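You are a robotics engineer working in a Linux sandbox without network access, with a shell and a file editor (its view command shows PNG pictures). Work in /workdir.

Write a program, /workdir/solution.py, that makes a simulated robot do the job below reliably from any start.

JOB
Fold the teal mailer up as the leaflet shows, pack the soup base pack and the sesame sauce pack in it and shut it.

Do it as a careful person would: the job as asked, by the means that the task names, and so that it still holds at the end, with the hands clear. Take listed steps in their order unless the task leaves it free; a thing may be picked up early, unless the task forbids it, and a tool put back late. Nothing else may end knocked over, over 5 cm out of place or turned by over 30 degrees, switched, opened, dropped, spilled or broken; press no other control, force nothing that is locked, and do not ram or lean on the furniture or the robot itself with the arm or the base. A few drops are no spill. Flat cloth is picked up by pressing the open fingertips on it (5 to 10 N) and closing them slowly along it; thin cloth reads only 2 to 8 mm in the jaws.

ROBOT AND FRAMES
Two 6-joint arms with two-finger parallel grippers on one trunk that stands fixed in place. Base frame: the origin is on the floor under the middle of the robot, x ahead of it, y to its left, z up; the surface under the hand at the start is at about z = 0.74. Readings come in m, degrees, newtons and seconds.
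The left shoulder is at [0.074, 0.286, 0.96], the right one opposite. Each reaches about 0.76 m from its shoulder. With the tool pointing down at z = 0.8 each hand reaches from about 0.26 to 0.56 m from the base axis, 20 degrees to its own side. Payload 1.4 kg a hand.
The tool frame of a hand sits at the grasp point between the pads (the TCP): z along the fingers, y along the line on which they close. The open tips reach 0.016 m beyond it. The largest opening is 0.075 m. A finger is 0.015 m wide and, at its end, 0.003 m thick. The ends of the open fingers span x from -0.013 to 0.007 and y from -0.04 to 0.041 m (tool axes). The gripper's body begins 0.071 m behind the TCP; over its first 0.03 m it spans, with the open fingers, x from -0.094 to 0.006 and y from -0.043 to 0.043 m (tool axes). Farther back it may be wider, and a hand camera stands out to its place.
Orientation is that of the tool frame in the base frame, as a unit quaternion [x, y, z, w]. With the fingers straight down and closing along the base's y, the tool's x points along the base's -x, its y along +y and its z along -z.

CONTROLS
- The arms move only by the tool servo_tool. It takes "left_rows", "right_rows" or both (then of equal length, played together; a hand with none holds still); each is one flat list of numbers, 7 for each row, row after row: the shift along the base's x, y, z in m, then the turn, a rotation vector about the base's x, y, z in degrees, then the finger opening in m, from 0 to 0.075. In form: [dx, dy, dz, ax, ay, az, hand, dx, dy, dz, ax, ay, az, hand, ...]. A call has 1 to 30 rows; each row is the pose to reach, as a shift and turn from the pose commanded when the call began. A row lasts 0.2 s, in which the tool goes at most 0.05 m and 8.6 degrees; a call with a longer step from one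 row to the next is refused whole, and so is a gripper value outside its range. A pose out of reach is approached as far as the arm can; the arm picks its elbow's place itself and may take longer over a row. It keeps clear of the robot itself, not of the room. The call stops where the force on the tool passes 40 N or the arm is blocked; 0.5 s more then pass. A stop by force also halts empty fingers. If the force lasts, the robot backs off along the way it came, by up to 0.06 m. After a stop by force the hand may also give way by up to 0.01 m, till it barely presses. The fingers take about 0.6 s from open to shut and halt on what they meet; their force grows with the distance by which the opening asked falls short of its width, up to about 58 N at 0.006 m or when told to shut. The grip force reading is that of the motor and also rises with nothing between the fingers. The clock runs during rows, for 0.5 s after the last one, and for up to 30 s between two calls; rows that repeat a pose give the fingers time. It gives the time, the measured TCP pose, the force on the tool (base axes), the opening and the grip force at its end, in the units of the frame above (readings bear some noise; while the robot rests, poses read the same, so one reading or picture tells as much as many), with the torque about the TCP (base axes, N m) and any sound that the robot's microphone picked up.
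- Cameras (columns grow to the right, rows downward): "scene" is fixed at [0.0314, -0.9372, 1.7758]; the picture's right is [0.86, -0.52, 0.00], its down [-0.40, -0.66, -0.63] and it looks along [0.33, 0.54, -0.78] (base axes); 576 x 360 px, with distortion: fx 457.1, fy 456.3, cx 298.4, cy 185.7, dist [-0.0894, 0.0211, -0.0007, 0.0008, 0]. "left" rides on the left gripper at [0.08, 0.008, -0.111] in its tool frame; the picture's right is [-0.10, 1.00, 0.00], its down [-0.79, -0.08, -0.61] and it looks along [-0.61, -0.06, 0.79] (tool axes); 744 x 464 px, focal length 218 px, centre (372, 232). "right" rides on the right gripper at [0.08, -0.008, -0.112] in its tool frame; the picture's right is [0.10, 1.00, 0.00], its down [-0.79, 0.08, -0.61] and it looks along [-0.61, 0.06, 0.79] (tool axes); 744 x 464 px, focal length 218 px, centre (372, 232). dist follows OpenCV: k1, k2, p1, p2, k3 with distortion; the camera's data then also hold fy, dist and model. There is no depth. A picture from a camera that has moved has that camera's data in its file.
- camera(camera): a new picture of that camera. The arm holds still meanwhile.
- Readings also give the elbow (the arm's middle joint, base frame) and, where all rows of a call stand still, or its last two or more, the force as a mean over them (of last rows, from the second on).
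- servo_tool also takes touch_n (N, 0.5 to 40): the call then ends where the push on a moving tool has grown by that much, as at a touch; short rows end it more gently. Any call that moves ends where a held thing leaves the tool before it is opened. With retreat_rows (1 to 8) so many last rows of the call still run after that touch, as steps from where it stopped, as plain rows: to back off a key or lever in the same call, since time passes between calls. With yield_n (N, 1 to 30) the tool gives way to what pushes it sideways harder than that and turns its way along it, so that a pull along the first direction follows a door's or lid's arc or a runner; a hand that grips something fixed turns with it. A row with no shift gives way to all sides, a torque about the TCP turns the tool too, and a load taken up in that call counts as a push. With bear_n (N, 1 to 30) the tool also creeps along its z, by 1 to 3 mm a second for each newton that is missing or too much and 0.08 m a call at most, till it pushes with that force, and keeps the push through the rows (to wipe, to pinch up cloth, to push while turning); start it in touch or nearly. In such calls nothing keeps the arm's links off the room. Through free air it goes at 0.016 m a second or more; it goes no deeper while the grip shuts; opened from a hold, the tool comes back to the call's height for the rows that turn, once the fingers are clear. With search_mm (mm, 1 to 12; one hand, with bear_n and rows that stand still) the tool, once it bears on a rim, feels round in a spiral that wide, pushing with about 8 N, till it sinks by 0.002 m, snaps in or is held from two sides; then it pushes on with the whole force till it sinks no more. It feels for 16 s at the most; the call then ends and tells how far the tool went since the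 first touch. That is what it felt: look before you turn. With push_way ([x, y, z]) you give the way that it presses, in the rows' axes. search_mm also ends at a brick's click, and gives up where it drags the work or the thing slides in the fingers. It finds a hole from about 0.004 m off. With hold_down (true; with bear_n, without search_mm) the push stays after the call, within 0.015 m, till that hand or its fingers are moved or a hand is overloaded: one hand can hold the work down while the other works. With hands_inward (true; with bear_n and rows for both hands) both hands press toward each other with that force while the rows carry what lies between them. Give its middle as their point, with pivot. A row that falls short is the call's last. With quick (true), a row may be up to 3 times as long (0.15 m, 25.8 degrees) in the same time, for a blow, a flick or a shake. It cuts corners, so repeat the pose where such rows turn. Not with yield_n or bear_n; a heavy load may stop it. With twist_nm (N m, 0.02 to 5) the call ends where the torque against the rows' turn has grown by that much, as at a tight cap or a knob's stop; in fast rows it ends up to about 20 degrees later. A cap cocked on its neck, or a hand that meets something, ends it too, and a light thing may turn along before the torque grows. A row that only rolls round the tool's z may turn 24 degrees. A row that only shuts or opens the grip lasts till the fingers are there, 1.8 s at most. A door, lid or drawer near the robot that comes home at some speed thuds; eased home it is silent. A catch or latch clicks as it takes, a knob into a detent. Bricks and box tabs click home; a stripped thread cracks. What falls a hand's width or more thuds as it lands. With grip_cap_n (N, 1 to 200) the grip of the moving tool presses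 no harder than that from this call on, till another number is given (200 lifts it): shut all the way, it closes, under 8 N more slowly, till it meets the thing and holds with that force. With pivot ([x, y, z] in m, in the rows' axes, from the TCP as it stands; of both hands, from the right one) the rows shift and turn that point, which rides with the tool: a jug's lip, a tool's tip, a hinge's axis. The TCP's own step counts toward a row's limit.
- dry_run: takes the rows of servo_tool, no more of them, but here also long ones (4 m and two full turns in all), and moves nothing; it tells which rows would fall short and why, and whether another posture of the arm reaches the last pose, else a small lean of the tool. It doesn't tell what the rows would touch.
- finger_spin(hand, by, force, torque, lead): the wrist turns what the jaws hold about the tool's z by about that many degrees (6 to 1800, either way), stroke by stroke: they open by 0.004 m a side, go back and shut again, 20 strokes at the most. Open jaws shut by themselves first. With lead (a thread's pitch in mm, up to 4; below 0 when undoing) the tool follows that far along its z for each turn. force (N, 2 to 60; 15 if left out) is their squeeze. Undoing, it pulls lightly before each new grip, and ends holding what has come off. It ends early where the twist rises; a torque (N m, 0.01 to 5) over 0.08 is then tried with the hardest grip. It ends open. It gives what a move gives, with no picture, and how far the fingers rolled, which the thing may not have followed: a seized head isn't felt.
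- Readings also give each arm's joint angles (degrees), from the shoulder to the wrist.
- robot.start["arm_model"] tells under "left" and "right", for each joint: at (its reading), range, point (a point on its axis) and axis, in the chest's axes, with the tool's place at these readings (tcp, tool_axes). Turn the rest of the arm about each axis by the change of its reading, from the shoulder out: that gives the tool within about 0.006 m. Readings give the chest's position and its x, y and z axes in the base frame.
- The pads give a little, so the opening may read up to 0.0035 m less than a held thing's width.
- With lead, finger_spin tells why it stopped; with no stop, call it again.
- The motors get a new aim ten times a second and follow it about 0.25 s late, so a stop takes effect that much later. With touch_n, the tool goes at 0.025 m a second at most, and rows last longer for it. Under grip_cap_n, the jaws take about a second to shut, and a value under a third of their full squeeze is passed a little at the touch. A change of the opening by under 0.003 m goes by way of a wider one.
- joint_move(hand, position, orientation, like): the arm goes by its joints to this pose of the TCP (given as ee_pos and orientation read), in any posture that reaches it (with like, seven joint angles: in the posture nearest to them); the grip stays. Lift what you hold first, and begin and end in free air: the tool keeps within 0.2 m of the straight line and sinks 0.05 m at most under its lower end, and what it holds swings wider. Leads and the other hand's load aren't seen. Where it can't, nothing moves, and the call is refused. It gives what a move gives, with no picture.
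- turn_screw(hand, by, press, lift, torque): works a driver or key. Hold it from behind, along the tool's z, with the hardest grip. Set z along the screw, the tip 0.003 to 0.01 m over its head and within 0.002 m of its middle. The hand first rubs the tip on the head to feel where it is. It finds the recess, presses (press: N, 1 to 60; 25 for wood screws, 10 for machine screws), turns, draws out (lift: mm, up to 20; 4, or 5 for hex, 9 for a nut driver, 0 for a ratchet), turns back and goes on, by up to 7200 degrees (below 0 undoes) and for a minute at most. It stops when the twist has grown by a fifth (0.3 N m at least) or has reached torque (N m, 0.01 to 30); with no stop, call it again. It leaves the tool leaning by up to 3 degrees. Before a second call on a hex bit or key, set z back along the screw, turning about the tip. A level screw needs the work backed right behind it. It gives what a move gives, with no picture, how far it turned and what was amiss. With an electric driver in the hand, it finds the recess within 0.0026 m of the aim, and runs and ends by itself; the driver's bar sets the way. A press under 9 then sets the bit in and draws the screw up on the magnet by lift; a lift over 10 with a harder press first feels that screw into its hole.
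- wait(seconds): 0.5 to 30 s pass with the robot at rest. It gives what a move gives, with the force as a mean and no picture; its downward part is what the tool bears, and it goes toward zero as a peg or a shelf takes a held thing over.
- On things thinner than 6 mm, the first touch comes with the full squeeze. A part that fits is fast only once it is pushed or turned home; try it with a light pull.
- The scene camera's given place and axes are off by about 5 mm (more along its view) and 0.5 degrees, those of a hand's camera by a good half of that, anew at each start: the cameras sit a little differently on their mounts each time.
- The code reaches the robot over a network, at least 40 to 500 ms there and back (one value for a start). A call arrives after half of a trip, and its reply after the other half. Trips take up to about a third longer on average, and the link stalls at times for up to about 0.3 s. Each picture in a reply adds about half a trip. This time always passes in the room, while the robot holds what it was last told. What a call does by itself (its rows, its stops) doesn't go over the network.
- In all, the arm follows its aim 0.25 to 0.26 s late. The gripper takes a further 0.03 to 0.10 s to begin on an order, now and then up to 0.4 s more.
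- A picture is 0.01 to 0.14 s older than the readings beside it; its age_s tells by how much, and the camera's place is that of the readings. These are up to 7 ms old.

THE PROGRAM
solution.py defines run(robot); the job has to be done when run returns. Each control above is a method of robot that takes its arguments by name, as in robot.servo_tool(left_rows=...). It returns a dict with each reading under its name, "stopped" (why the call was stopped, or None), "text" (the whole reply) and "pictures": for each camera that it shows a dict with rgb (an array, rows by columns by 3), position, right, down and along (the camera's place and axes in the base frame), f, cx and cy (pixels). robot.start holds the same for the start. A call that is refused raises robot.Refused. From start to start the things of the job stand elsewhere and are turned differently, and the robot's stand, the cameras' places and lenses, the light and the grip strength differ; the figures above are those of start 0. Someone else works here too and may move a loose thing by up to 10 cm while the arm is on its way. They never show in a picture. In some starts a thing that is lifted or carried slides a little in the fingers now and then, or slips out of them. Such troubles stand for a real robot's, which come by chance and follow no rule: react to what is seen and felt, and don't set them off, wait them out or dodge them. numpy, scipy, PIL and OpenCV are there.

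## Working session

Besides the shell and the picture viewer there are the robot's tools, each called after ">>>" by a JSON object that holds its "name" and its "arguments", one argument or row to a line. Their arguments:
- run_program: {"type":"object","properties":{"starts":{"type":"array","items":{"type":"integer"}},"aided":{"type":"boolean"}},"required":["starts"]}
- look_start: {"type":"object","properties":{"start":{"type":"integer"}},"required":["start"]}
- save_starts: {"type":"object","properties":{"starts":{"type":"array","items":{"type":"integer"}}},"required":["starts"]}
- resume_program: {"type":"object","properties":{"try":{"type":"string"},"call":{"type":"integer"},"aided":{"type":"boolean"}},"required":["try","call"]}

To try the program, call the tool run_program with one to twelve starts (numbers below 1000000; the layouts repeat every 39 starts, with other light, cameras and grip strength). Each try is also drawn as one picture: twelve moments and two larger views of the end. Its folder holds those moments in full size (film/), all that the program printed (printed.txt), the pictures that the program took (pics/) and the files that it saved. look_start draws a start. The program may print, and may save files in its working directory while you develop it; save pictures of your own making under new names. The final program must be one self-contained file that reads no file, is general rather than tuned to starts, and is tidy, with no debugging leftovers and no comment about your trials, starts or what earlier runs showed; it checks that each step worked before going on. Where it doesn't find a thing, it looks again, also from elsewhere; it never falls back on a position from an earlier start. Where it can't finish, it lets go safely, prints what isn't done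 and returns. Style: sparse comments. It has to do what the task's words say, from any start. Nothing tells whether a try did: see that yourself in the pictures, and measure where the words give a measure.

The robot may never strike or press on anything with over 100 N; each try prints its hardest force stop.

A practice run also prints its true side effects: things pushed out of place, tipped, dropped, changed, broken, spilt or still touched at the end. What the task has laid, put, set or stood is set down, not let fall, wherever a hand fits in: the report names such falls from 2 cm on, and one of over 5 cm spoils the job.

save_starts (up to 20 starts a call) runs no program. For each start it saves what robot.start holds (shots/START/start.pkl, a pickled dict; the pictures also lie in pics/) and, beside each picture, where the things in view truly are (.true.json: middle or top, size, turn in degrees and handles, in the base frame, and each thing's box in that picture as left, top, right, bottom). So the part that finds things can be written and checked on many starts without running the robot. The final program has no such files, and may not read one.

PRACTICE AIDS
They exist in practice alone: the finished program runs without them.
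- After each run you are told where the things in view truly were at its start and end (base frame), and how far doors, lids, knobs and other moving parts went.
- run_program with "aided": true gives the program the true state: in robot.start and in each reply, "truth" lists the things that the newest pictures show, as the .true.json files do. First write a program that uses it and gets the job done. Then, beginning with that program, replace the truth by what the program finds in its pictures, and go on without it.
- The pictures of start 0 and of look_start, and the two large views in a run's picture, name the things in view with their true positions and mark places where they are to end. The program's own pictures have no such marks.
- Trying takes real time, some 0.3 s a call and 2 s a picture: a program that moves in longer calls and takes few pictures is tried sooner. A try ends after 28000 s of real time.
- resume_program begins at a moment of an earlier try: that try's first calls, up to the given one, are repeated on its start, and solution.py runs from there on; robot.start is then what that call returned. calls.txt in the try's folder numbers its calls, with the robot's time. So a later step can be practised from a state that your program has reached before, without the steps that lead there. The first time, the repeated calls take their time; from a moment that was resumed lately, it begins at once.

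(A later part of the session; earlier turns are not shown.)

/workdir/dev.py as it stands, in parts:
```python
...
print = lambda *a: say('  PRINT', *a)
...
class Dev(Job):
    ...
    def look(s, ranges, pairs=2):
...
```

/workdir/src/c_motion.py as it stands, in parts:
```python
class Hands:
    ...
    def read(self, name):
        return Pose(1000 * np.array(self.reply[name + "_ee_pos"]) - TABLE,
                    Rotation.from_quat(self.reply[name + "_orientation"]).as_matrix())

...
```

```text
truly, at the end (base frame, m): teal mailer middle [0.428, -0.068, 0.766], turned -128.0 degrees; soup base pack middle [0.361, -0.567, 0.748], turned 137.0 degrees; teal mailer inside top [0.431, -0.07, 0.765], turned -128.0 degrees; sesame sauce pack middle [0.43, -0.477, 0.748], turned 153.0 degrees; teal mailer left front ear middle [0.463, 0.041, 0.817], turned to -1.2 degrees (shut 90.0, open 0.0); teal mailer right front ear middle [0.331, -0.129, 0.817], turned to -1.2 degrees (shut 90.0, open 0.0); teal mailer left wall top middle [0.521, 0.051, 0.766], turned to 0.0 degrees (shut 90.0, open 0.0); teal mailer left inner wall middle [0.54, 0.076, 0.766], turned to 0.0 degrees (shut 90.0, open 0.0); teal mailer left outer wall middle [0.5, 0.025, 0.766], turned to 0.2 degrees (shut 90.0, open 0.0); teal mailer front wall middle [0.398, -0.045, 0.817], turned to 78.5 degrees (shut 90.0, open 0.0); teal mailer right back ear middle [0.42, -0.198, 0.742], turned to 0.2 degrees (shut 90.0, open 0.0); teal mailer right lid wing middle [0.489, -0.241, 0.742], turned to 0.1 degrees (shut 90.0, open 0.0); teal mailer right outer wall middle [0.355, -0.161, 0.766], turned to 0.0 degrees (shut 90.0, open 0.0); teal mailer right wall top middle [0.335, -0.187, 0.766], turned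 to -0.0 degrees (shut 90.0, open 0.0); teal mailer right inner wall middle [0.315, -0.212, 0.766], turned to 0.0 degrees (shut 90.0, open 0.0); teal mailer back wall middle [0.487, -0.114, 0.742], turned to 27.2 degrees (shut 90.0, open 0.0)
truly, parts that move: teal mailer tuck flap turns from 90 (shut) to 0 (open) degrees: -0 at the start, -0.2 to 0.7 on the way, 0.7 at the end; teal mailer left lid wing turns from 90 (shut) to 0 (open) degrees: 0 at the start, 0 to 0.4 on the way, 0.3 at the end; teal mailer lid turns from 90 (shut) to 0 (open) degrees: -0 at the start, -0.1 to 4 on the way, 0.1 at the end; teal mailer right lid wing turns from 90 (shut) to 0 (open) degrees: 0 at the start, 0 to 0.1 on the way, 0.1 at the end; teal mailer left back ear turns from 90 (shut) to 0 (open) degrees: 0 at the start, 0 to 0.2 on the way, 0.2 at the end; teal mailer back wall turns from 90 (shut) to 0 (open) degrees: -0 at the start, -0 to 63.4 on the way, 27.2 at the end; teal mailer right back ear turns from 90 (shut) to 0 (open) degrees: 0 at the start, 0 to 0.2 on the way, 0.2 at the end; teal mailer right inner wall turns from 90 (shut) to 0 (open) degrees: -0 at the start, -0 to -0 on the way, 0 at the end

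start 17: the program ran to its end; ended at 472 s after 274 calls; force stops 0; side effects: none; picture: runs/073_start17/film.png
truly, at the start (base frame, m): teal mailer middle [0.346, -0.146, 0.741], turned -32.0 degrees; soup base pack middle [0.252, 0.226, 0.748], turned -80.0 degrees; teal mailer inside top [0.348, -0.143, 0.743], turned -32.0 degrees; sesame sauce pack middle [0.424, 0.203, 0.748], turned 108.0 degrees; teal mailer left outer wall middle [0.246, -0.084, 0.741], turned to -0.0 degrees (shut 90.0, open 0.0); teal mailer front wall middle [0.304, -0.215, 0.741], turned to 0.0 degrees (shut 90.0, open 0.0); teal mailer left front ear middle [0.213, -0.157, 0.741], turned to -0.0 degrees (shut 90.0, open 0.0); teal mailer back wall middle [0.389, -0.077, 0.741], turned to -0.0 degrees (shut 90.0, open 0.0); teal mailer left wall top middle [0.218, -0.066, 0.741], turned to -0.0 degrees (shut 90.0, open 0.0); teal mailer left back ear middle [0.297, -0.022, 0.741], turned to 0.0 degrees (shut 90.0, open 0.0); teal mailer left inner wall middle [0.191, -0.049, 0.741], turned to -0.0 degrees (shut 90.0, open 0.0); teal mailer right outer wall middle [0.446, -0.209, 0.741], turned to -0.0 degrees (shut 90.0, open 0.0); teal mailer right front ear middle [0.395, -0.27, 0.741], turned to -0.0 degrees (shut 90.0, open 0.0); teal mailer right back ear middle [0.48, -0.135, 0.741], turned to 0.0 degrees (shut 90.0, open 0.0); teal mailer lid middle [0.431, -0.01, 0.741], turned to -0.0 degrees (shut 90.0, open 0.0); teal mailer left lid wing middle [0.348, 0.042, 0.741], turned to 0.0 degrees (shut 90.0, open 0.0)
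truly, at the end (base frame, m): teal mailer middle [0.341, -0.106, 0.749], turned -144.0 degrees; soup base pack middle [0.418, -0.444, 0.748], turned 158.0 degrees; teal mailer inside top [0.344, -0.11, 0.75], turned -144.0 degrees; sesame sauce pack middle [0.533, -0.389, 0.748], turned 169.0 degrees; teal mailer front wall middle [0.294, -0.042, 0.76], turned to -1.1 degrees (shut 90.0, open 0.0); teal mailer left front ear middle [0.382, 0.021, 0.759], turned to 0.0 degrees (shut 90.0, open 0.0); teal mailer right back ear middle [0.301, -0.234, 0.742], turned to 0.2 degrees (shut 90.0, open 0.0); teal mailer right outer wall middle [0.246, -0.176, 0.749], turned to 0.6 degrees (shut 90.0, open 0.0); teal mailer right wall top middle [0.22, -0.196, 0.749], turned to -0.7 degrees (shut 90.0, open 0.0); teal mailer right inner wall middle [0.194, -0.214, 0.749], turned to -0.8 degrees (shut 90.0, open 0.0); teal mailer right lid wing middle [0.357, -0.294, 0.742], turned to 0.5 degrees (shut 90.0, open 0.0); teal mailer right front ear middle [0.208, -0.106, 0.759], turned to 0.0 degrees (shut 90.0, open 0.0); teal mailer back wall middle [0.389, -0.171, 0.742], turned to 7.9 degrees (shut 90.0, open 0.0); teal mailer left outer wall middle [0.437, -0.037, 0.749], turned to 0.6 degrees (shut 90.0, open 0.0); teal mailer lid middle [0.436, -0.235, 0.742], turned to 0.6 degrees (shut 90.0, open 0.0); teal mailer left wall top middle [0.463, -0.017, 0.749], turned to -0.1 degrees (shut 90.0, open 0.0)
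truly, parts that move: teal mailer left outer wall turns from 90 (shut) to 0 (open) degrees: -0 at the start, -0 to 0.8 on the way, 0.6 at the end; teal mailer front wall turns from 90 (shut) to 0 (open) degrees: 0 at the start, -1.7 to 15 on the way, -1.1 at the end; teal mailer left front ear turns from 90 (shut) to 0 (open) degrees: -0 at the start, -0 to -0 on the way, 0 at the end; teal mailer back wall turns from 90 (shut) to 0 (open) degrees: -0 at the start, -0.1 to 35 on the way, 7.9 at the end; teal mailer left wall top turns from 90 (shut) to 0 (open) degrees: -0 at the start, -0.1 to -0 on the way, -0.1 at the end; teal mailer left back ear turns from 90 (shut) to 0 (open) degrees: 0 at the start, 0 to 0.3 on the way, 0.3 at the end; teal mailer left inner wall turns from 90 (shut) to 0 (open) degrees: -0 at the start, -0 to 0.1 on the way, 0 at the end; teal mailer right outer wall turns from 90 (shut) to 0 (open) degrees: -0 at the start, -0 to 0.7 on the way, 0.6 at the end

start 19: the program ran to its end; ended at 1371 s after 571 calls; force stops 0; side effects: none; picture: runs/073_start19/film.png
truly, at the start (base frame, m): teal mailer middle [0.492, -0.311, 0.741], turned -108.0 degrees; soup base pack middle [0.402, -0.041, 0.748], turned 55.0 degrees; teal mailer inside top [0.495, -0.312, 0.743], turned -108.0 degrees; sesame sauce pack middle [0.688, 0.005, 0.748], turned -2.0 degrees; teal mailer front wall middle [0.415, -0.287, 0.741], turned to 0.0 degrees (shut 90.0, open 0.0); teal mailer right front ear middle [0.383, -0.389, 0.741], turned to -0.0 degrees (shut 90.0, open 0.0); teal mailer left front ear middle [0.449, -0.185, 0.741], turned to -0.0 degrees (shut 90.0, open 0.0); teal mailer right outer wall middle [0.456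, -0.424, 0.741], turned to -0.0 degrees (shut 90.0, open 0.0); teal mailer right wall top middle [0.446, -0.455, 0.741], turned to -0.0 degrees (shut 90.0, open 0.0); teal mailer left outer wall middle [0.528, -0.199, 0.741], turned to -0.0 degrees (shut 90.0, open 0.0); teal mailer right inner wall middle [0.436, -0.485, 0.741], turned to -0.0 degrees (shut 90.0, open 0.0); teal mailer left wall top middle [0.538, -0.168, 0.741], turned to -0.0 degrees (shut 90.0, open 0.0); teal mailer back wall middle [0.569, -0.336, 0.741], turned to -0.0 degrees (shut 90.0, open 0.0); teal mailer right back ear middle [0.535, -0.438, 0.741], turned to 0.0 degrees (shut 90.0, open 0.0); teal mailer left inner wall middle [0.548, -0.137, 0.741], turned to -0.0 degrees (shut 90.0, open 0.0); teal mailer left back ear middle [0.6, -0.233, 0.741], turned to 0.0 degrees (shut 90.0, open 0.0)
truly, at the end (base frame, m): teal mailer middle [0.409, -0.041, 0.741], turned -94.0 degrees; soup base pack middle [0.41, -0.04, 0.751], turned 86.0 degrees; teal mailer inside top [0.413, -0.041, 0.743], turned -94.0 degrees; sesame sauce pack middle [0.408, -0.04, 0.768], turned 86.0 degrees; teal mailer right lid wing middle [0.441, -0.123, 0.852], turned to 85.7 degrees (shut 90.0, open 0.0); teal mailer left lid wing middle [0.458, 0.045, 0.851], turned to 54.6 degrees (shut 90.0, open 0.0); teal mailer tuck flap middle [0.448, -0.044, 0.909], turned to 73.5 degrees (shut 90.0, open 0.0); teal mailer right wall top middle [0.403, -0.126, 0.801], turned to 78.2 degrees (shut 90.0, open 0.0); teal mailer left wall top middle [0.416, 0.044, 0.801], turned to 78.4 degrees (shut 90.0, open 0.0); teal mailer lid middle [0.469, -0.046, 0.85], turned to 1.1 degrees (shut 90.0, open 0.0); teal mailer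 left front ear middle [0.384, 0.046, 0.772], turned to 89.4 degrees (shut 90.0, open 0.0); teal mailer right front ear middle [0.371, -0.124, 0.772], turned to 89.4 degrees (shut 90.0, open 0.0); teal mailer right inner wall middle [0.403, -0.122, 0.773], turned to 100.9 degrees (shut 90.0, open 0.0); teal mailer right outer wall middle [0.403, -0.129, 0.771], turned to 89.6 degrees (shut 90.0, open 0.0); teal mailer left inner wall middle [0.416, 0.04, 0.773], turned to 100.8 degrees (shut 90.0, open 0.0); teal mailer left outer wall middle [0.416, 0.047, 0.771], turned to 89.6 degrees (shut 90.0, open 0.0)
truly, parts that move: teal mailer front wall turns from 90 (shut) to 0 (open) degrees: 0 at the start, 0 to 138.9 on the way, 84.1 at the end; teal mailer right front ear turns from 90 (shut) to 0 (open) degrees: -0 at the start, -5.9 to 146.9 on the way, 89.4 at the end; teal mailer left front ear turns from 90 (shut) to 0 (open) degrees: -0 at the start, -5.9 to 149.6 on the way, 89.4 at the end; teal mailer right outer wall turns from 90 (shut) to 0 (open) degrees: -0 at the start, -0.2 to 90.4 on the way, 89.6 at the end; teal mailer right wall top turns from 90 (shut) to 0 (open) degrees: -0 at the start, -0.1 to 92.5 on the way, 78.2 at the end; teal mailer left outer wall turns from 90 (shut) to 0 (open) degrees: -0 at the start, -0.3 to 90.4 on the way, 89.6 at the end; teal mailer right inner wall turns from 90 (shut) to 0 (open) degrees: -0 at the start, -0 to 112.4 on the way, 100.9 at the end; teal mailer left wall top turns from 90 (shut) to 0 (open) degrees: -0 at the start, -0.3 to 92.1 on the way, 78.4 at the end

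start 21: the program ran to its end; ended at 519 s after 259 calls; force stops 0; side effects: none; picture: runs/073_start21/film.png
truly, at the start (base frame, m): teal mailer middle [0.43, -0.1, 0.741], turned -101.0 degrees; soup base pack middle [0.344, 0.087, 0.748], turned -11.0 degrees; teal mailer inside top [0.434, -0.101, 0.743], turned -101.0 degrees; sesame sauce pack middle [0.596, 0.026, 0.748], turned 10.0 degrees; teal mailer left inner wall middle [0.466, 0.079, 0.741], turned to -0.0 degrees (shut 90.0, open 0.0); teal mailer left front ear middle [0.373, 0.021, 0.741], turned to -0.0 degrees (shut 90.0, open 0.0); teal mailer left wall top middle [0.46, 0.048, 0.741], turned to -0.0 degrees (shut 90.0, open 0.0); teal mailer left outer wall middle [0.453, 0.016, 0.741], turned to -0.0 degrees (shut 90.0, open 0.0); teal mailer right front ear middle [0.331, -0.19, 0.741], turned to -0.0 degrees (shut 90.0, open 0.0); teal mailer front wall middle [0.351, -0.084, 0.741], turned to 0.0 degrees (shut 90.0, open 0.0); teal mailer right outer wall middle [0.407, -0.216, 0.741], turned to -0.0 degrees (shut 90.0, open 0.0); teal mailer right wall top middle [0.401, -0.248, 0.741], turned to -0.0 degrees (shut 90.0, open 0.0); teal mailer right inner wall middle [0.395, -0.279, 0.741], turned to -0.0 degrees (shut 90.0, open 0.0); teal mailer left back ear middle [0.529, -0.01, 0.741], turned to 0.0 degrees (shut 90.0, open 0.0); teal mailer right back ear middle [0.487, -0.221, 0.741], turned to 0.0 degrees (shut 90.0, open 0.0); teal mailer back wall middle [0.51, -0.116, 0.741], turned to -0.0 degrees (shut 90.0, open 0.0)
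truly, at the end (base frame, m): teal mailer middle [0.41, -0.087, 0.764], turned -117.0 degrees; soup base pack middle [0.428, -0.449, 0.748], turned -22.0 degrees; teal mailer inside top [0.414, -0.089, 0.763], turned -117.0 degrees; sesame sauce pack middle [0.381, -0.564, 0.748], turned -40.0 degrees; teal mailer left front ear middle [0.413, 0.032, 0.813], turned to 0.0 degrees (shut 90.0, open 0.0); teal mailer right front ear middle [0.315, -0.159, 0.813], turned to 0.0 degrees (shut 90.0, open 0.0); teal mailer right back ear middle [0.428, -0.217, 0.742], turned to 0.1 degrees (shut 90.0, open 0.0); teal mailer right wall top middle [0.341, -0.221, 0.764], turned to -0.0 degrees (shut 90.0, open 0.0); teal mailer right outer wall middle [0.356, -0.192, 0.764], turned to 0.1 degrees (shut 90.0, open 0.0); teal mailer right lid wing middle [0.504, -0.246, 0.742], turned to 0.2 degrees (shut 90.0, open 0.0); teal mailer right inner wall middle [0.327, -0.249, 0.764], turned to 0.0 degrees (shut 90.0, open 0.0); teal mailer left inner wall middle [0.494, 0.076, 0.764], turned to 0.0 degrees (shut 90.0, open 0.0); teal mailer front wall middle [0.364, -0.063, 0.814], turned to 54.7 degrees (shut 90.0, open 0.0); teal mailer left wall top middle [0.479, 0.047, 0.764], turned to -0.0 degrees (shut 90.0, open 0.0); teal mailer back wall middle [0.478, -0.122, 0.742], turned to 25.1 degrees (shut 90.0, open 0.0); teal mailer lid middle [0.549, -0.158, 0.742], turned to -0.5 degrees (shut 90.0, open 0.0)
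truly, parts that move: teal mailer left inner wall turns from 90 (shut) to 0 (open) degrees: -0 at the start, -0 to -0 on the way, 0 at the end; teal mailer left front ear turns from 90 (shut) to 0 (open) degrees: -0 at the start, -0 to -0 on the way, 0 at the end; teal mailer left wall top turns from 90 (shut) to 0 (open) degrees: -0 at the start, -0 to -0 on the way, -0 at the end; teal mailer left outer wall turns from 90 (shut) to 0 (open) degrees: -0 at the start, -0 to 0.1 on the way, 0.1 at the end; teal mailer right front ear turns from 90 (shut) to 0 (open) degrees: -0 at the start, -0 to -0 on the way, 0 at the end; teal mailer front wall turns from 90 (shut) to 0 (open) degrees: 0 at the start, 0 to 94.6 on the way, 54.7 at the end; teal mailer right outer wall turns from 90 (shut) to 0 (open) degrees: -0 at the start, -0 to 0.1 on the way, 0.1 at the end; teal mailer right wall top turns from 90 (shut) to 0 (open) degrees: -0 at the start, -0 to -0 on the way, -0 at the end

start 27: the program ran to its end; ended at 401 s after 221 calls; force stops 0; side effects: none; picture: runs/073_start27/film.png
truly, at the start (base frame, m): teal mailer middle [0.444, -0.275, 0.741], turned -93.0 degrees; soup base pack middle [0.353, 0.013, 0.748], turned 18.0 degrees; teal mailer inside top [0.448, -0.275, 0.743], turned -93.0 degrees; sesame sauce pack middle [0.55, 0.011, 0.748], turned 158.0 degrees; teal mailer front wall middle [0.364, -0.271, 0.741], turned to 0.0 degrees (shut 90.0, open 0.0); teal mailer left front ear middle [0.37, -0.164, 0.741], turned to -0.0 degrees (shut 90.0, open 0.0); teal mailer right front ear middle [0.36, -0.378, 0.741], turned to -0.0 degrees (shut 90.0, open 0.0); teal mailer left outer wall middle [0.45, -0.157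, 0.741], turned to -0.0 degrees (shut 90.0, open 0.0); teal mailer left wall top middle [0.452, -0.124, 0.741], turned to -0.0 degrees (shut 90.0, open 0.0); teal mailer right outer wall middle [0.439, -0.393, 0.741], turned to -0.0 degrees (shut 90.0, open 0.0); teal mailer left inner wall middle [0.453, -0.092, 0.741], turned to -0.0 degrees (shut 90.0, open 0.0); teal mailer right wall top middle [0.437, -0.426, 0.741], turned to -0.0 degrees (shut 90.0, open 0.0); teal mailer back wall middle [0.525, -0.279, 0.741], turned to -0.0 degrees (shut 90.0, open 0.0); teal mailer left back ear middle [0.529, -0.171, 0.741], turned to 0.0 degrees (shut 90.0, open 0.0); teal mailer right inner wall middle [0.436, -0.457, 0.741], turned to -0.0 degrees (shut 90.0, open 0.0); teal mailer right back ear middle [0.519, -0.386, 0.741], turned to 0.0 degrees (shut 90.0, open 0.0)
truly, at the end (base frame, m): teal mailer middle [0.386, -0.077, 0.742], turned -116.0 degrees; soup base pack middle [0.401, -0.598, 0.748], turned -42.0 degrees; teal mailer inside top [0.39, -0.079, 0.743], turned -116.0 degrees; sesame sauce pack middle [0.307, -0.683, 0.748], turned 124.0 degrees; teal mailer right wall top middle [0.321, -0.213, 0.741], turned to -0.0 degrees (shut 90.0, open 0.0); teal mailer right outer wall middle [0.335, -0.183, 0.742], turned to -0.0 degrees (shut 90.0, open 0.0); teal mailer right inner wall middle [0.307, -0.242, 0.742], turned to 0.0 degrees (shut 90.0, open 0.0); teal mailer right back ear middle [0.412, -0.208, 0.742], turned to 0.2 degrees (shut 90.0, open 0.0); teal mailer right front ear middle [0.268, -0.139, 0.742], turned to 0.0 degrees (shut 90.0, open 0.0); teal mailer left front ear middle [0.361, 0.054, 0.742], turned to 0.0 degrees (shut 90.0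, open 0.0); teal mailer right lid wing middle [0.489, -0.235, 0.742], turned to 0.2 degrees (shut 90.0, open 0.0); teal mailer back wall middle [0.46, -0.112, 0.742], turned to -0.0 degrees (shut 90.0, open 0.0); teal mailer front wall middle [0.314, -0.042, 0.742], turned to 0.1 degrees (shut 90.0, open 0.0); teal mailer left outer wall middle [0.437, 0.029, 0.742], turned to 0.0 degrees (shut 90.0, open 0.0); teal mailer left wall top middle [0.452, 0.059, 0.742], turned to 0.0 degrees (shut 90.0, open 0.0); teal mailer left inner wall middle [0.466, 0.088, 0.742], turned to 0.0 degrees (shut 90.0, open 0.0)
truly, parts that move: teal mailer front wall turns from 90 (shut) to 0 (open) degrees: 0 at the start, 0 to 0.1 on the way, 0.1 at the end; teal mailer left front ear turns from 90 (shut) to 0 (open) degrees: -0 at the start, -0 to -0 on the way, 0 at the end; teal mailer right front ear turns from 90 (shut) to 0 (open) degrees: -0 at the start, -0 to -0 on the way, 0 at the end; teal mailer left outer wall turns from 90 (shut) to 0 (open) degrees: -0 at the start, -0 to 0.1 on the way, 0 at the end; teal mailer left wall top turns from 90 (shut) to 0 (open) degrees: -0 at the start, -0 to -0 on the way, 0 at the end; teal mailer right outer wall turns from 90 (shut) to 0 (open) degrees: -0 at the start, -0 to 0.4 on the way, -0 at the end; teal mailer left inner wall turns from 90 (shut) to 0 (open) degrees: -0 at the start, -0 to -0 on the way, 0 at the end; teal mailer right wall top turns from 90 (shut) to 0 (open) degrees: -0 at the start, -0.1 to -0 on the way, -0 at the end

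start 33: the program ran to its end; ended at 574 s after 299 calls; force stops 0; side effects: none; picture: runs/073_start33/film.png
truly, at the start (base frame, m): teal mailer middle [0.262, -0.098, 0.741], turned -123.0 degrees; soup base pack middle [0.263, 0.189, 0.748], turned -10.0 degrees; teal mailer inside top [0.265, -0.1, 0.743], turned -123.0 degrees; sesame sauce pack middle [0.471, 0.162, 0.748], turned -120.0 degrees; teal mailer back wall middle [0.33, -0.142, 0.741], turned to -0.0 degrees (shut 90.0, open 0.0); teal mailer lid middle [0.397, -0.185, 0.741], turned to -0.0 degrees (shut 90.0, open 0.0); teal mailer right back ear middle [0.271, -0.232, 0.741], turned to 0.0 degrees (shut 90.0, open 0.0); teal mailer left back ear middle [0.387, -0.051, 0.741], turned to 0.0 degrees (shut 90.0, open 0.0); teal mailer right outer wall middle [0.198, -0.198, 0.741], turned to -0.0 degrees (shut 90.0, open 0.0); teal mailer left outer wall middle [0.326, 0.001, 0.741], turned to -0.0 degrees (shut 90.0, open 0.0); teal mailer right lid wing middle [0.344, -0.268, 0.741], turned to 0.0 degrees (shut 90.0, open 0.0); teal mailer front wall middle [0.194, -0.055, 0.741], turned to 0.0 degrees (shut 90.0, open 0.0); teal mailer left lid wing middle [0.45, -0.102, 0.741], turned to 0.0 degrees (shut 90.0, open 0.0); teal mailer right wall top middle [0.181, -0.225, 0.741], turned to -0.0 degrees (shut 90.0, open 0.0); teal mailer left wall top middle [0.343, 0.029, 0.741], turned to -0.0 degrees (shut 90.0, open 0.0); teal mailer right front ear middle [0.137, -0.146, 0.741], turned to -0.0 degrees (shut 90.0, open 0.0)
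truly, at the end (base frame, m): teal mailer middle [0.376, -0.061, 0.763], turned -131.0 degrees; soup base pack middle [0.432, -0.44, 0.748], turned -21.0 degrees; teal mailer inside top [0.379, -0.064, 0.763], turned -131.0 degrees; sesame sauce pack middle [0.3, -0.486, 0.748], turned 96.0 degrees; teal mailer left front ear middle [0.415, 0.047, 0.811], turned to -1.2 degrees (shut 90.0, open 0.0); teal mailer front wall middle [0.345, -0.034, 0.812], turned to 78.1 degrees (shut 90.0, open 0.0); teal mailer left wall top middle [0.475, 0.053, 0.763], turned to -0.0 degrees (shut 90.0, open 0.0); teal mailer right lid wing middle [0.43, -0.238, 0.742], turned to 0.2 degrees (shut 90.0, open 0.0); teal mailer left outer wall middle [0.453, 0.028, 0.763], turned to 0.3 degrees (shut 90.0, open 0.0); teal mailer left inner wall middle [0.496, 0.077, 0.763], turned to 0.0 degrees (shut 90.0, open 0.0); teal mailer right back ear middle [0.362, -0.191, 0.742], turned to 0.1 degrees (shut 90.0, open 0.0); teal mailer right front ear middle [0.274, -0.115, 0.811], turned to -1.2 degrees (shut 90.0, open 0.0); teal mailer right outer wall middle [0.299, -0.15, 0.763], turned to 0.0 degrees (shut 90.0, open 0.0); teal mailer right wall top middle [0.277, -0.175, 0.763], turned to 0.0 degrees (shut 90.0, open 0.0); teal mailer lid middle [0.494, -0.163, 0.742], turned to -0.1 degrees (shut 90.0, open 0.0); teal mailer back wall middle [0.434, -0.111, 0.742], turned to 23.9 degrees (shut 90.0, open 0.0)
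truly, parts that move: teal mailer back wall turns from 90 (shut) to 0 (open) degrees: -0 at the start, -0.1 to 57.8 on the way, 23.9 at the end; teal mailer lid turns from 90 (shut) to 0 (open) degrees: -0 at the start, -0.1 to 6.9 on the way, -0.1 at the end; teal mailer right back ear turns from 90 (shut) to 0 (open) degrees: 0 at the start, 0 to 0.1 on the way, 0.1 at the end; teal mailer left back ear turns from 90 (shut) to 0 (open) degrees: 0 at the start, 0 to 0.2 on the way, 0.1 at the end; teal mailer right outer wall turns from 90 (shut) to 0 (open) degrees: -0 at the start, -0 to 0.1 on the way, 0 at the end; teal mailer left outer wall turns from 90 (shut) to 0 (open) degrees: -0 at the start, -0 to 0.3 on the way, 0.3 at the end; teal mailer right lid wing turns from 90 (shut) to 0 (open) degrees: 0 at the start, 0 to 0.3 on the way, 0.2 at the end; teal mailer front wall turns from 90 (shut) to 0 (open) degrees: 0 at the start, 0 to 140.1 on the way, 78.1 at the end

start 38: the program ran to its end; ended at 578 s after 265 calls; force stops 0; side effects: none; picture: runs/073_start38/film.png
truly, at the start (base frame, m): teal mailer middle [0.376, -0.141, 0.741], turned -92.0 degrees; soup base pack middle [0.367, 0.159, 0.748], turned 19.0 degrees; teal mailer inside top [0.38, -0.141, 0.743], turned -92.0 degrees; sesame sauce pack middle [0.517, 0.159, 0.748], turned 48.0 degrees; teal mailer right front ear middle [0.292, -0.245, 0.741], turned to -0.0 degrees (shut 90.0, open 0.0); teal mailer right outer wall middle [0.371, -0.259, 0.741], turned to -0.0 degrees (shut 90.0, open 0.0); teal mailer front wall middle [0.295, -0.137, 0.741], turned to 0.0 degrees (shut 90.0, open 0.0); teal mailer right wall top middle [0.37, -0.291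, 0.741], turned to -0.0 degrees (shut 90.0, open 0.0); teal mailer right inner wall middle [0.368, -0.323, 0.741], turned to -0.0 degrees (shut 90.0, open 0.0); teal mailer right back ear middle [0.451, -0.251, 0.741], turned to 0.0 degrees (shut 90.0, open 0.0); teal mailer back wall middle [0.457, -0.144, 0.741], turned to -0.0 degrees (shut 90.0, open 0.0); teal mailer left front ear middle [0.301, -0.03, 0.741], turned to -0.0 degrees (shut 90.0, open 0.0); teal mailer left outer wall middle [0.381, -0.023, 0.741], turned to -0.0 degrees (shut 90.0, open 0.0); teal mailer right lid wing middle [0.532, -0.246, 0.741], turned to 0.0 degrees (shut 90.0, open 0.0); teal mailer left back ear middle [0.46, -0.036, 0.741], turned to 0.0 degrees (shut 90.0, open 0.0); teal mailer lid middle [0.536, -0.147, 0.741], turned to -0.0 degrees (shut 90.0, open 0.0)
truly, at the end (base frame, m): teal mailer middle [0.394, -0.022, 0.765], turned -127.0 degrees; soup base pack middle [0.339, -0.46, 0.748], turned -30.0 degrees; teal mailer inside top [0.397, -0.025, 0.764], turned -127.0 degrees; sesame sauce pack middle [0.486, -0.432, 0.748], turned -18.0 degrees; teal mailer left front ear middle [0.426, 0.087, 0.815], turned to -1.1 degrees (shut 90.0, open 0.0); teal mailer right front ear middle [0.297, -0.084, 0.815], turned to -1.1 degrees (shut 90.0, open 0.0); teal mailer left inner wall middle [0.504, 0.124, 0.765], turned to 0.0 degrees (shut 90.0, open 0.0); teal mailer left wall top middle [0.485, 0.098, 0.765], turned to -0.0 degrees (shut 90.0, open 0.0); teal mailer left outer wall middle [0.465, 0.072, 0.765], turned to 0.2 degrees (shut 90.0, open 0.0); teal mailer right lid wing middle [0.458, -0.195, 0.742], turned to 0.2 degrees (shut 90.0, open 0.0); teal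 mailer front wall middle [0.362, 0.001, 0.816], turned to 77.8 degrees (shut 90.0, open 0.0); teal mailer right back ear middle [0.388, -0.153, 0.742], turned to 0.1 degrees (shut 90.0, open 0.0); teal mailer right wall top middle [0.303, -0.143, 0.765], turned to -0.0 degrees (shut 90.0, open 0.0); teal mailer right inner wall middle [0.284, -0.168, 0.765], turned to 0.0 degrees (shut 90.0, open 0.0); teal mailer right outer wall middle [0.323, -0.117, 0.765], turned to 0.2 degrees (shut 90.0, open 0.0); teal mailer lid middle [0.518, -0.116, 0.742], turned to 0.1 degrees (shut 90.0, open 0.0)
truly, parts that move: teal mailer right front ear turns from 90 (shut) to 0 (open) degrees: -0 at the start, -6.7 to -0 on the way, -1.1 at the end; teal mailer right outer wall turns from 90 (shut) to 0 (open) degrees: -0 at the start, -0 to 0.2 on the way, 0.2 at the end; teal mailer front wall turns from 90 (shut) to 0 (open) degrees: 0 at the start, 0 to 139.6 on the way, 77.8 at the end; teal mailer right wall top turns from 90 (shut) to 0 (open) degrees: -0 at the start, -0 to -0 on the way, -0 at the end; teal mailer right inner wall turns from 90 (shut) to 0 (open) degrees: -0 at the start, -0 to -0 on the way, 0 at the end; teal mailer right back ear turns from 90 (shut) to 0 (open) degrees: 0 at the start, 0 to 0.1 on the way, 0.1 at the end; teal mailer back wall turns from 90 (shut) to 0 (open) degrees: -0 at the start, -0 to 61.7 on the way, 26 at the end; teal mailer left front ear turns from 90 (shut) to 0 (open) degrees: -0 at the start, -6.7 to -0 on the way, -1.1 at the end
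```

```bash
cd /workdir; ./ll - 0 3 6 | cut -c1-170
```

```text
== runs/073_start0
8 t9 calibrate  
  misfit 20 0.8 2.3
  gauge -8.1 2.1 -0.1
  look0 53 (439,-209,158) err(0.0,0.0,0.0)  q 0.84 
61 t109 pick soup  (right,0,8) {'soup': (338, 11, 8, 11, 0), 'sesa': (470, -14, 8, -37, 0)} (334+12j,11)
70 t124 put_down soup  (435-580j,-37) (right,0,8)  
77 t139 pick sesam (right,180,8) {'soup': (441, -580, 8, -36, 0), 'sesa': (470, -14, 8, -37, 0)} (465-13j,143)
83 t151 put_down sesam (305-630j,-53) (right,0,8)  
  look1 93 (439,-210,158) err(-0.1,-0.1,0.1)  q 0.85 
93 t169 shove (606-193j,534-136j)  
  look2 101 (391,-191,174) err(0.3,0.3,0.0)  q 0.81 
101 t188 shove (398-472j,450-340j)  
  look3 109 (377,-71,-172) err(0.0,-0.2,0.1)  q 0.85 
109 t205 shove (513+27j,457+37j)  
  look4 117 (345,-79,-163) err(-0.3,0.0,0.2)  q 0.83 
117 t223 shove (325-323j,416-307j)  
  look5 125 (365,-68,-147) err(0.4,-0.1,0.1)  q 0.91 
125 t240 shove (415-308j,497-266j)  
  look6 133 (377,-54,-134) err(0.3,0.6,0.1)  q 0.92 
  look7 136 (377,-52,-134) err(0.5,2.6,0.3)  q 0.90 
136 t260 calibrate  
  misfit 40 0.9 2.4
  gauge -8.0 2.0 0.2
  look8 184 (376,-55,-134) err(0.0,0.0,0.0)  q 0.90 
184 t358 raise_front  
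  look9 213 (381,-54,-134) err(1.1,-0.5,-0.1) fr=63 ba=28 q 0.71 
213 t446 crease_front  
  look10 228 (382,-55,-134) err(-0.6,-0.5,-0.2) fr=85 ba=27 q 0.83 tilt1
228 t499 raise_back  
  look11 242 (382,-53,-135) err(0.7,0.1,-0.1) fr=84 ba=79 q 0.90 
242 t558 drag (405-45j,-94)  
  look12 257 (410,-44,-94) err(0.7,0.4,-0.3) fr=82 ba=78 q 0.90 
257 t584 fold_ears 1  
  look13 275 (413,-44,-93) err(1.6,-0.2,-0.2) fr=75 ba=67 fe+=89 be+=86 q 0.83 
275 t644 fold_ears -1  
  look14 293 (415,-45,-94) err(0.3,0.1,-0.2) fr=75 ba=66 fe+=90 be+=86 fe-=90 be-=87 q 0.84 
293 t701 roll_side 1  
  PRINT Trying to roll the side walls over: the tab did not click
320 t768 back_off  
  look15 330 (413,-46,-93) err(0.8,0.6,-0.0) fr=82 ba=89 fe+=82(90) be+=82(90) o+=90 t+=74 i+=106 fe-=90 be-=88(85) q 0.79 
330 t780 roll_side 1  
  !! 347 ['heard: click']
  look16 357 (402,-48,-90) err(0.3,0.3,-0.1) fr=85 ba=86 o+=91 t+=75(79) i+=103 fe-=89 be-=88(85) q 0.79 
357 t842 roll_side -1  
  !! 375 ['heard: click']
  look17 385 (400,-49,-92) err(1.1,0.5,-0.2) fr=83 ba=89 o-=92 t-=82 i-=95 q 0.72 
385 t906 pack_in soup  0  
385 t906 pick soup  (right,180,8) {'soup': (441, -580, 8, -36, 0), 'sesa': (311, -631, 8, -54, 0)} (435-580j,144)
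  look18 406 (400,-50,-92) err(0.6,-0.1,-0.1) fr=83 ba=88 q 0.76 
406 t948 pack_in sesam 1  
406 t948 pick sesam (right,180,8) {'soup': (408, -50, 11, 88, 0), 'sesa': (311, -631, 8, -54, 0)} (304-628j,127)
  look19 426 (400,-49,-92) err(0.8,0.8,-0.2) fr=83 ba=88 q 0.73 
426 t988 bend_tuck {'soup': (408, -50, 11, 88, 0), 'sesa': (406, -52, 28, 89, 0)} 
  look20 448 (403,-47,-91) err(0.6,0.8,-0.1) fr=83 ba=88 tu=75 q 0.71 
448 t1044 bend_wing 1  
  look21 476 (403,-45,-90) err(1.1,2.3,-0.3) fr=84 ba=89 tu=74 w+=90 q 0.70 
476 t1125 drag (405-45j,-97)  
  look22 489 (404,-48,-97) err(0.8,1.2,-0.1) fr=84 ba=89 tu=74 w+=90 q 0.71 
489 t1149 bend_wing -1  
  look23 516 (405,-52,-98) err(0.9,0.9,-0.1) fr=84 ba=87 tu=74 w+=90 w-=55 q 0.71 
516 t1228 bend_wing -1  
  PRINT Trying to bend the wings: the card is not between the fingers
526 t1251 back_off  
  look24 536 (405,-52,-98) err(0.9,0.8,-0.0) fr=84 ba=86 tu=74 w+=90 w-=54 q 0.68 
536 t1268 bend_wing -1  
QUIT
== runs/073_start3
8 t7 calibrate  
  misfit 20 1.0 1.7
  gauge -4.2 3.2 0.3
  look0 53 (533,-148,57) err(0.0,0.0,0.0)  q 0.87 
61 t92 pick soup  (right,0,8) {'soup': (312, 169, 8, -25, 0), 'sesa': (606, 153, 8, -172, 0)} (293+133j,156)
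  PRINT Trying to set the packs aside: the soup base pack is not where it was
63 t98 back_off  
74 t113 pick soup  (right,0,8) {'soup': (312, 169, 8, -25, 0), 'sesa': (606, 153, 8, -172, 0)} (293+134j,159)
  PRINT Trying to set the packs aside: the soup base pack is not where it was
76 t119 back_off  
87 t134 pick soup  (right,0,8) {'soup': (312, 169, 8, -25, 0), 'sesa': (606, 153, 8, -172, 0)} (293+134j,159)
  PRINT Trying to set the packs aside: the soup base pack is not where it was
89 t140 back_off  
100 t155 pick soup  (right,0,8) {'soup': (312, 169, 8, -25, 0), 'sesa': (606, 153, 8, -172, 0)} (293+134j,159)
  PRINT Trying to set the packs aside: the soup base pack is not where it was
102 t161 back_off  
113 t176 pick soup  (right,0,8) {'soup': (312, 169, 8, -25, 0), 'sesa': (606, 153, 8, -172, 0)} (293+133j,156)
  PRINT Trying to set the packs aside: the soup base pack is not where it was
115 t182 back_off  
126 t198 pick soup  (right,0,8) {'soup': (312, 169, 8, -25, 0), 'sesa': (606, 153, 8, -172, 0)} (293+134j,159)
  PRINT Trying to set the packs aside: the soup base pack is not where it was
128 t203 back_off  
QUIT
== runs/073_start6
8 t8 calibrate  
  misfit 20 1.0 1.7
  gauge -8.2 -8.9 -1.3
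  look0 53 (305,-194,-75) err(0.0,0.0,0.0)  q 0.90 
61 t89 pick soup  (right,0,8) {'soup': (422, 45, 8, 79, 0), 'sesa': (531, 128, 8, 175, 0)} (423+34j,77)
70 t103 put_down soup  (430-500j,-28) (right,0,8)  
76 t114 pick sesam (left,180,20) {'soup': (445, -482, 8, -27, 0), 'sesa': (531, 128, 8, 175, 0)} (530+110j,173)
85 t127 put_down sesam (380+0j,-43) (left,0,20)  
91 t136 pick sesam (right,180,8) {'soup': (445, -482, 8, -27, 0), 'sesa': (384, 11, 8, 139, 0)} (381+0j,137)
99 t148 put_down sesam (520-405j,-13) (right,0,8)  
  look1 108 (305,-194,-75) err(0.1,-0.2,-0.0)  q 0.95 
108 t162 shove (334-421j,249-308j)  
  look2 116 (291,-87,-93) err(-0.1,-0.3,-0.2)  q 0.97 
116 t178 shove (346-282j,312-280j)  
  look3 124 (285,-82,-97) err(0.2,-1.0,0.0)  q 0.89 
124 t194 shove (244+116j,385+113j)  
  look4 132 (320,-88,-115) err(0.3,-0.2,-0.1)  q 0.94 
132 t211 shove (344+113j,477+66j)  
  look5 140 (346,-101,-128) err(0.5,0.0,-0.1)  q 0.93 
  look6 143 (346,-102,-128) err(0.1,-0.5,-0.1)  q 0.92 
143 t230 calibrate  
  misfit 40 1.2 10.3
  misfit 39 1.1 2.2
  gauge -4.9 -11.1 -1.5
  look7 191 (347,-102,-128) err(0.0,0.0,0.0)  q 0.92 
191 t311 raise_front  
  look8 218 (349,-98,-128) err(-0.3,0.7,0.1) fr=60 ba=26 q 0.77 
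218 t384 crease_front  
  !! 236 ["left hand out of reach, approached as far as the arm can: row 8 (row 8: the arm would meet the robot's body; short by 0.007 m and 2.0 degrees)"]
  look9 236 (349,-98,-128) err(12.4,-9.0,-3.1) fr=80 ba=26 q 0.14 tilt26
  RESCUE
  PRINT Trying to crease the front wall: a pose was out of reach
236 t439 back_off  
240 t445 drag (375-22j,-134)  
  PRINT Trying to raise the back wall: the card is not between the fingers
246 t458 back_off  
  !! 257 ["left hand out of reach, approached as far as the arm can: row 8 (row 8: the arm would meet the robot's body; short by 0.009 m and 3.0 degrees)", "right hand ou
  look10 257 (336,-89,-124) err(-10.0,5.9,-0.9) fr=77 ba=26 q 0.43 tilt26
  RESCUE
  PRINT Trying to raise the back wall: a pose was out of reach
257 t475 back_off  
261 t481 drag (375-22j,-134)  
  PRINT Trying to raise the back wall: the card is not between the fingers
265 t492 back_off  
  !! 276 ["left hand out of reach, approached as far as the arm can: row 8 (row 8: the arm would meet the robot's body; short by 0.008 m and 2.0 degrees)", "right hand ou
  look11 276 (346,-95,-124) err(-11.0,6.9,-0.9) fr=78 ba=26 q 0.22 tilt26
  RESCUE
  PRINT Trying to raise the back wall: a pose was out of reach
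276 t509 back_off  
280 t514 drag (375-22j,-134)  
QUIT
```

```bash
cd /workdir && cat > lb <<'E'
#!/usr/bin/env python3
"""brief logs: lb RUN [starts]"""
import sys,glob,re
r=sys.argv[1]; ds=[f'runs/{int(r):03d}_start{s}' for s in sys.argv[2:]] or sorted(glob.glob(f'runs/{int(r):03d}_*'),key=lambda d:int(d.split('start')[1]))
for d in ds:
    out=[]
    for l in open(d+'/log.txt').read().split('\n'):
        if not l.strip() or 'gauge' in l or 'back_off' in l: continue
        if m:=re.match(r'\s+look(\d+) (\d+) (\S+) (?:err\((\S+)\))?(.*) q ([\d. ]*)(tilt\d+)?',l):
            e=max(abs(float(x)) for x in m[4].split(',')) if m[4] else 0; q=[float(x) for x in m[6].split()]
            if e>3 or len(q)!=1 or min(q)<0.62 or (m[7] and int(m[7][4:])>3): out.append(f'[L{m[1]} {m[3]} e{m[4]} {m[5].strip()} q{m[6].strip()} {m[7] or ""}]')
            else:
                new=dict(re.findall(r'(\S+)=(\S+)',m[5])); ch=' '.join(f'{k}={v}' for k,v in new.items() if abs(int(v.split('(')[0])-int(old.get(k,'0').split('(')[0]))>12)
                old=new
                if ch: out.append('{'+ch+'}')
        elif m:=re.match(r'(\d+) t\d+ (\w+) ?(\S*)',l):
            if m[2]=='calibrate': old={}
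            if m[2]=='put_down': continue
            out.append('.' if m[2]=='shove' else f"{m[1]}:{m[2].split('_')[-1] if m[2] not in ('crease_front','pack_in') else m[2][:6]}{m[3] if m[3] in ('1','-1') else ''}")
        elif 'misfit' in l:
            if float(l.split()[-1])>3: out.append('mis'+l.split()[-1])
        elif 'heard: click' in l and len(l)<32: out.append('*')
        else: out.append('<'+re.sub(r'PRINT Trying to [^:]*: | hand out of reach, approached as far as the arm can|the ','',l.strip())[:100]+'>')
        old=locals().get('old',{})
    print(d[9:],' '.join(out))
E
chmod +x lb; ./lb 73 9 11 15 17 19 21 27 33 38
```

```text
start9 8:calibrate 61:pick 76:pick 89:pick . . . . . 148:calibrate 196:front {fr=63 ba=28} 223:crease {fr=84} 240:drag 255:back {ba=81} 269:drag 281:ears1 {fe+=87 be+=88} 299:ears-1 {fe-=91 be-=86} 317:side1 * {ba=91 o+=91 t+=78 i+=100} 348:side-1 * {o-=91 t-=74(80) i-=102} 376:pack_i 376:pick 396:pack_i 396:pick 417:tuck {tu=74} 438:wing1 {w+=89} 464:wing-1 {w-=58} 490:wing-1 <card is not between fingers> 507:wing-1 <QUIT>
start11 8:calibrate 61:pick 83:pick 97:pick . . . . 150:calibrate 198:front {fr=64 ba=28} 229:crease {fr=84} 243:drag 257:back {ba=81} 271:drag 284:ears1 {fe+=88 be+=88} 302:ears-1 {fe-=89 be-=85} 320:side1 * {ba=89 o+=91 t+=77 i+=99} 349:side-1 * {o-=92 t-=81 i-=96(100)} 379:pack_i 379:pick <soup base pack is not where it was> 399:pack_i 399:pick <soup base pack is not where it was> 419:pack_i <QUIT>
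start15 8:calibrate 61:pick 74:pick 89:pick 104:pick . . . . . 165:calibrate 213:front {fr=60 ba=28} 239:crease [L10 (391,-46,-130) e-3.4,2.9,0.0 fr=106(78) ba=0(27) q0.52 0.45 0.48 tilt28] <RESCUE> 262:drag <card is not between fingers> [L11 (395,-49,-130) e-11.6,9.5,-1.2 fr=78 ba=27 q0.43 0.41 0.44 tilt28] <RESCUE> <mailer is not to be made out> 285:drag <card is not between fingers> [L12 (414,-65,-128) e-3.3,2.7,0.3 fr=94(78) ba=0(27) fe+=5(-1) fe-=17(-1) q0.45 0.40 0.46 tilt27] <RESCUE> 304:drag <QUIT>
start17 8:calibrate 61:pick 77:pick 91:pick . . . . . . 157:calibrate 205:front <card is not between fingers> [L10 (341,-109,-144) e0.2,1.3,0.3 fr=19(-2) ba=0(8) q0.66 tilt8] <RESCUE> 241:front <card is not between fingers> [L11 (341,-109,-144) e-0.7,1.3,0.3 fr=20(-1) ba=1(8) q0.70 tilt8] <RESCUE> 274:front <QUIT>
start19 8:calibrate [L0 (484,-328,-110) e0.0,0.0,0.0  q0.55 0.73 ] 64:pick 78:rake 90:pick [L1 (484,-326,-110) e0.2,1.6,0.3  q0.61 ] . . . [L4 (480,-182,-154) e-0.0,-0.2,-0.1  q0.58 0.70 ] . . . 163:calibrate mis9.4 mis3.7 211:front {fr=56 ba=26} 245:crease [L11 (418,-66,-142) e7.9,-9.4,-3.2 fr=80 ba=26 q0.46 0.40 0.42 tilt25] <RESCUE> <mailer is not to be made out> 270:drag [L12 (385,-62,-140) e3.4,-6.8,-0.8 fr=78(71) ba=25 q0.49 0.41 0.45 tilt24] <RESCUE> <mailer is not to be made out> [L13 (382,-55,-139) e0.0,0.0,0.0 fr=71 ba=24 q0.48 0.41 0.45 tilt24] <mailer is not to be made out> 310:back {fr=71 ba=79} 324:drag 339:ears1 {fe+=87 be+=87} 357:ears-1 {fe-=91 be-=85} 375:side1 * {ba=89 o+=91 t+=79 i+=78(100)} <RESCUE> 404:side-1 * {o-=91 t-=80 i-=97(100)} 432:pack_i 432:pick 452:pack_i 452:pick 474:tuck {tu=74} 498:wing1 {w+=85} 526:wing-1 {w-=54} 554:wing-1 <card is not between fingers> 571:wing-1 <QUIT>
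start21 8:calibrate 61:pick 75:pick . . 112:calibrate 160:front {fr=55 ba=27} 193:drag [L7 (375,-23,-132) e-1.7,2.9,-0.0 fr=75(55) ba=0(24) q0.21 0.44 0.46 tilt23] <RESCUE> 213:crease <card is not between fingers> [L8 (400,-86,-118) e-4.0,2.7,-0.2 fr=99(55) ba=1(25) q0.19 0.17 0.47 tilt25] <RESCUE> 235:drag <card is not between fingers> [L9 (404,-89,-118) e0.0,0.0,0.0 fr=55 ba=25 q0.17 0.14 0.20 tilt25] <mailer is not to be made out> 259:drag <QUIT>
start27 8:calibrate 61:pick 75:pick <sesame sauce pack is not where it was> 89:pick <sesame sauce pack is not where it was> 103:pick . . . 147:calibrate 195:front <!! 198 ['right: row 9 (row 9: arm would meet other arm; short by 0.011 m and 1.0 degrees)']> <a pose was out of reach> <!! 200 ['left: row 1 (row 1: arm would meet other arm; short by 0.023 m and 0.0 degrees)']> 208:front <!! 211 ['right: row 2 (row 2: arm would meet other arm; short by 0.004 m and 0.0 degrees)']> <a pose was out of reach> <!! 213 ['left: row 1 (row 1: arm would meet other arm; short by 0.023 m and 0.0 degrees)']> 221:front <QUIT>
start33 8:calibrate 61:pick 74:pick 87:pick . . . . . . 157:calibrate 205:front {fr=61 ba=25} 237:crease [L11 (350,-48,-135) e-3.0,3.5,-0.2 fr=91(78) ba=0(24) q0.49 0.43 0.46 tilt24] <RESCUE> 259:drag <card is not between fingers> <!! 274 ["left: row 8 (row 8: arm would meet robot's body; short by 0.003 m and 1.0 degrees)"]> [L12 (353,-52,-135) e-8.4,8.0,-1.6 fr=78 ba=24 q0.50 tilt24] <RESCUE> <a pose was out of reach> 278:drag <card is not between fingers> [L13 (366,-64,-132) e-2.9,3.3,0.0 fr=88(78) ba=1(24) fe-=9(-1) q0.53 0.48 0.48 tilt24] <RESCUE> 299:drag <QUIT>
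start38 8:calibrate 61:pick 75:pick . . . 120:calibrate 168:front {fr=65 ba=27} 198:crease [L8 (372,0,-128) e-3.1,2.7,-0.0 fr=93(77) ba=0(26) q0.51 0.46 0.47 tilt26] <RESCUE> 219:drag <card is not between fingers> [L9 (381,-7,-127) e-3.5,2.8,-0.2 fr=92(77) ba=1(26) fe+=5(-1) o+=4(0) fe-=15(-1) q0.47 0.30 0.47 tilt26] <RESCUE> 241:drag <card is not between fingers> [L10 (385,-10,-127) e-10.8,7.8,-1.2 fr=77 ba=26 q0.30 0.42 0.30 tilt26] <RESCUE> <mailer is not to be made out> 265:drag <QUIT>
```

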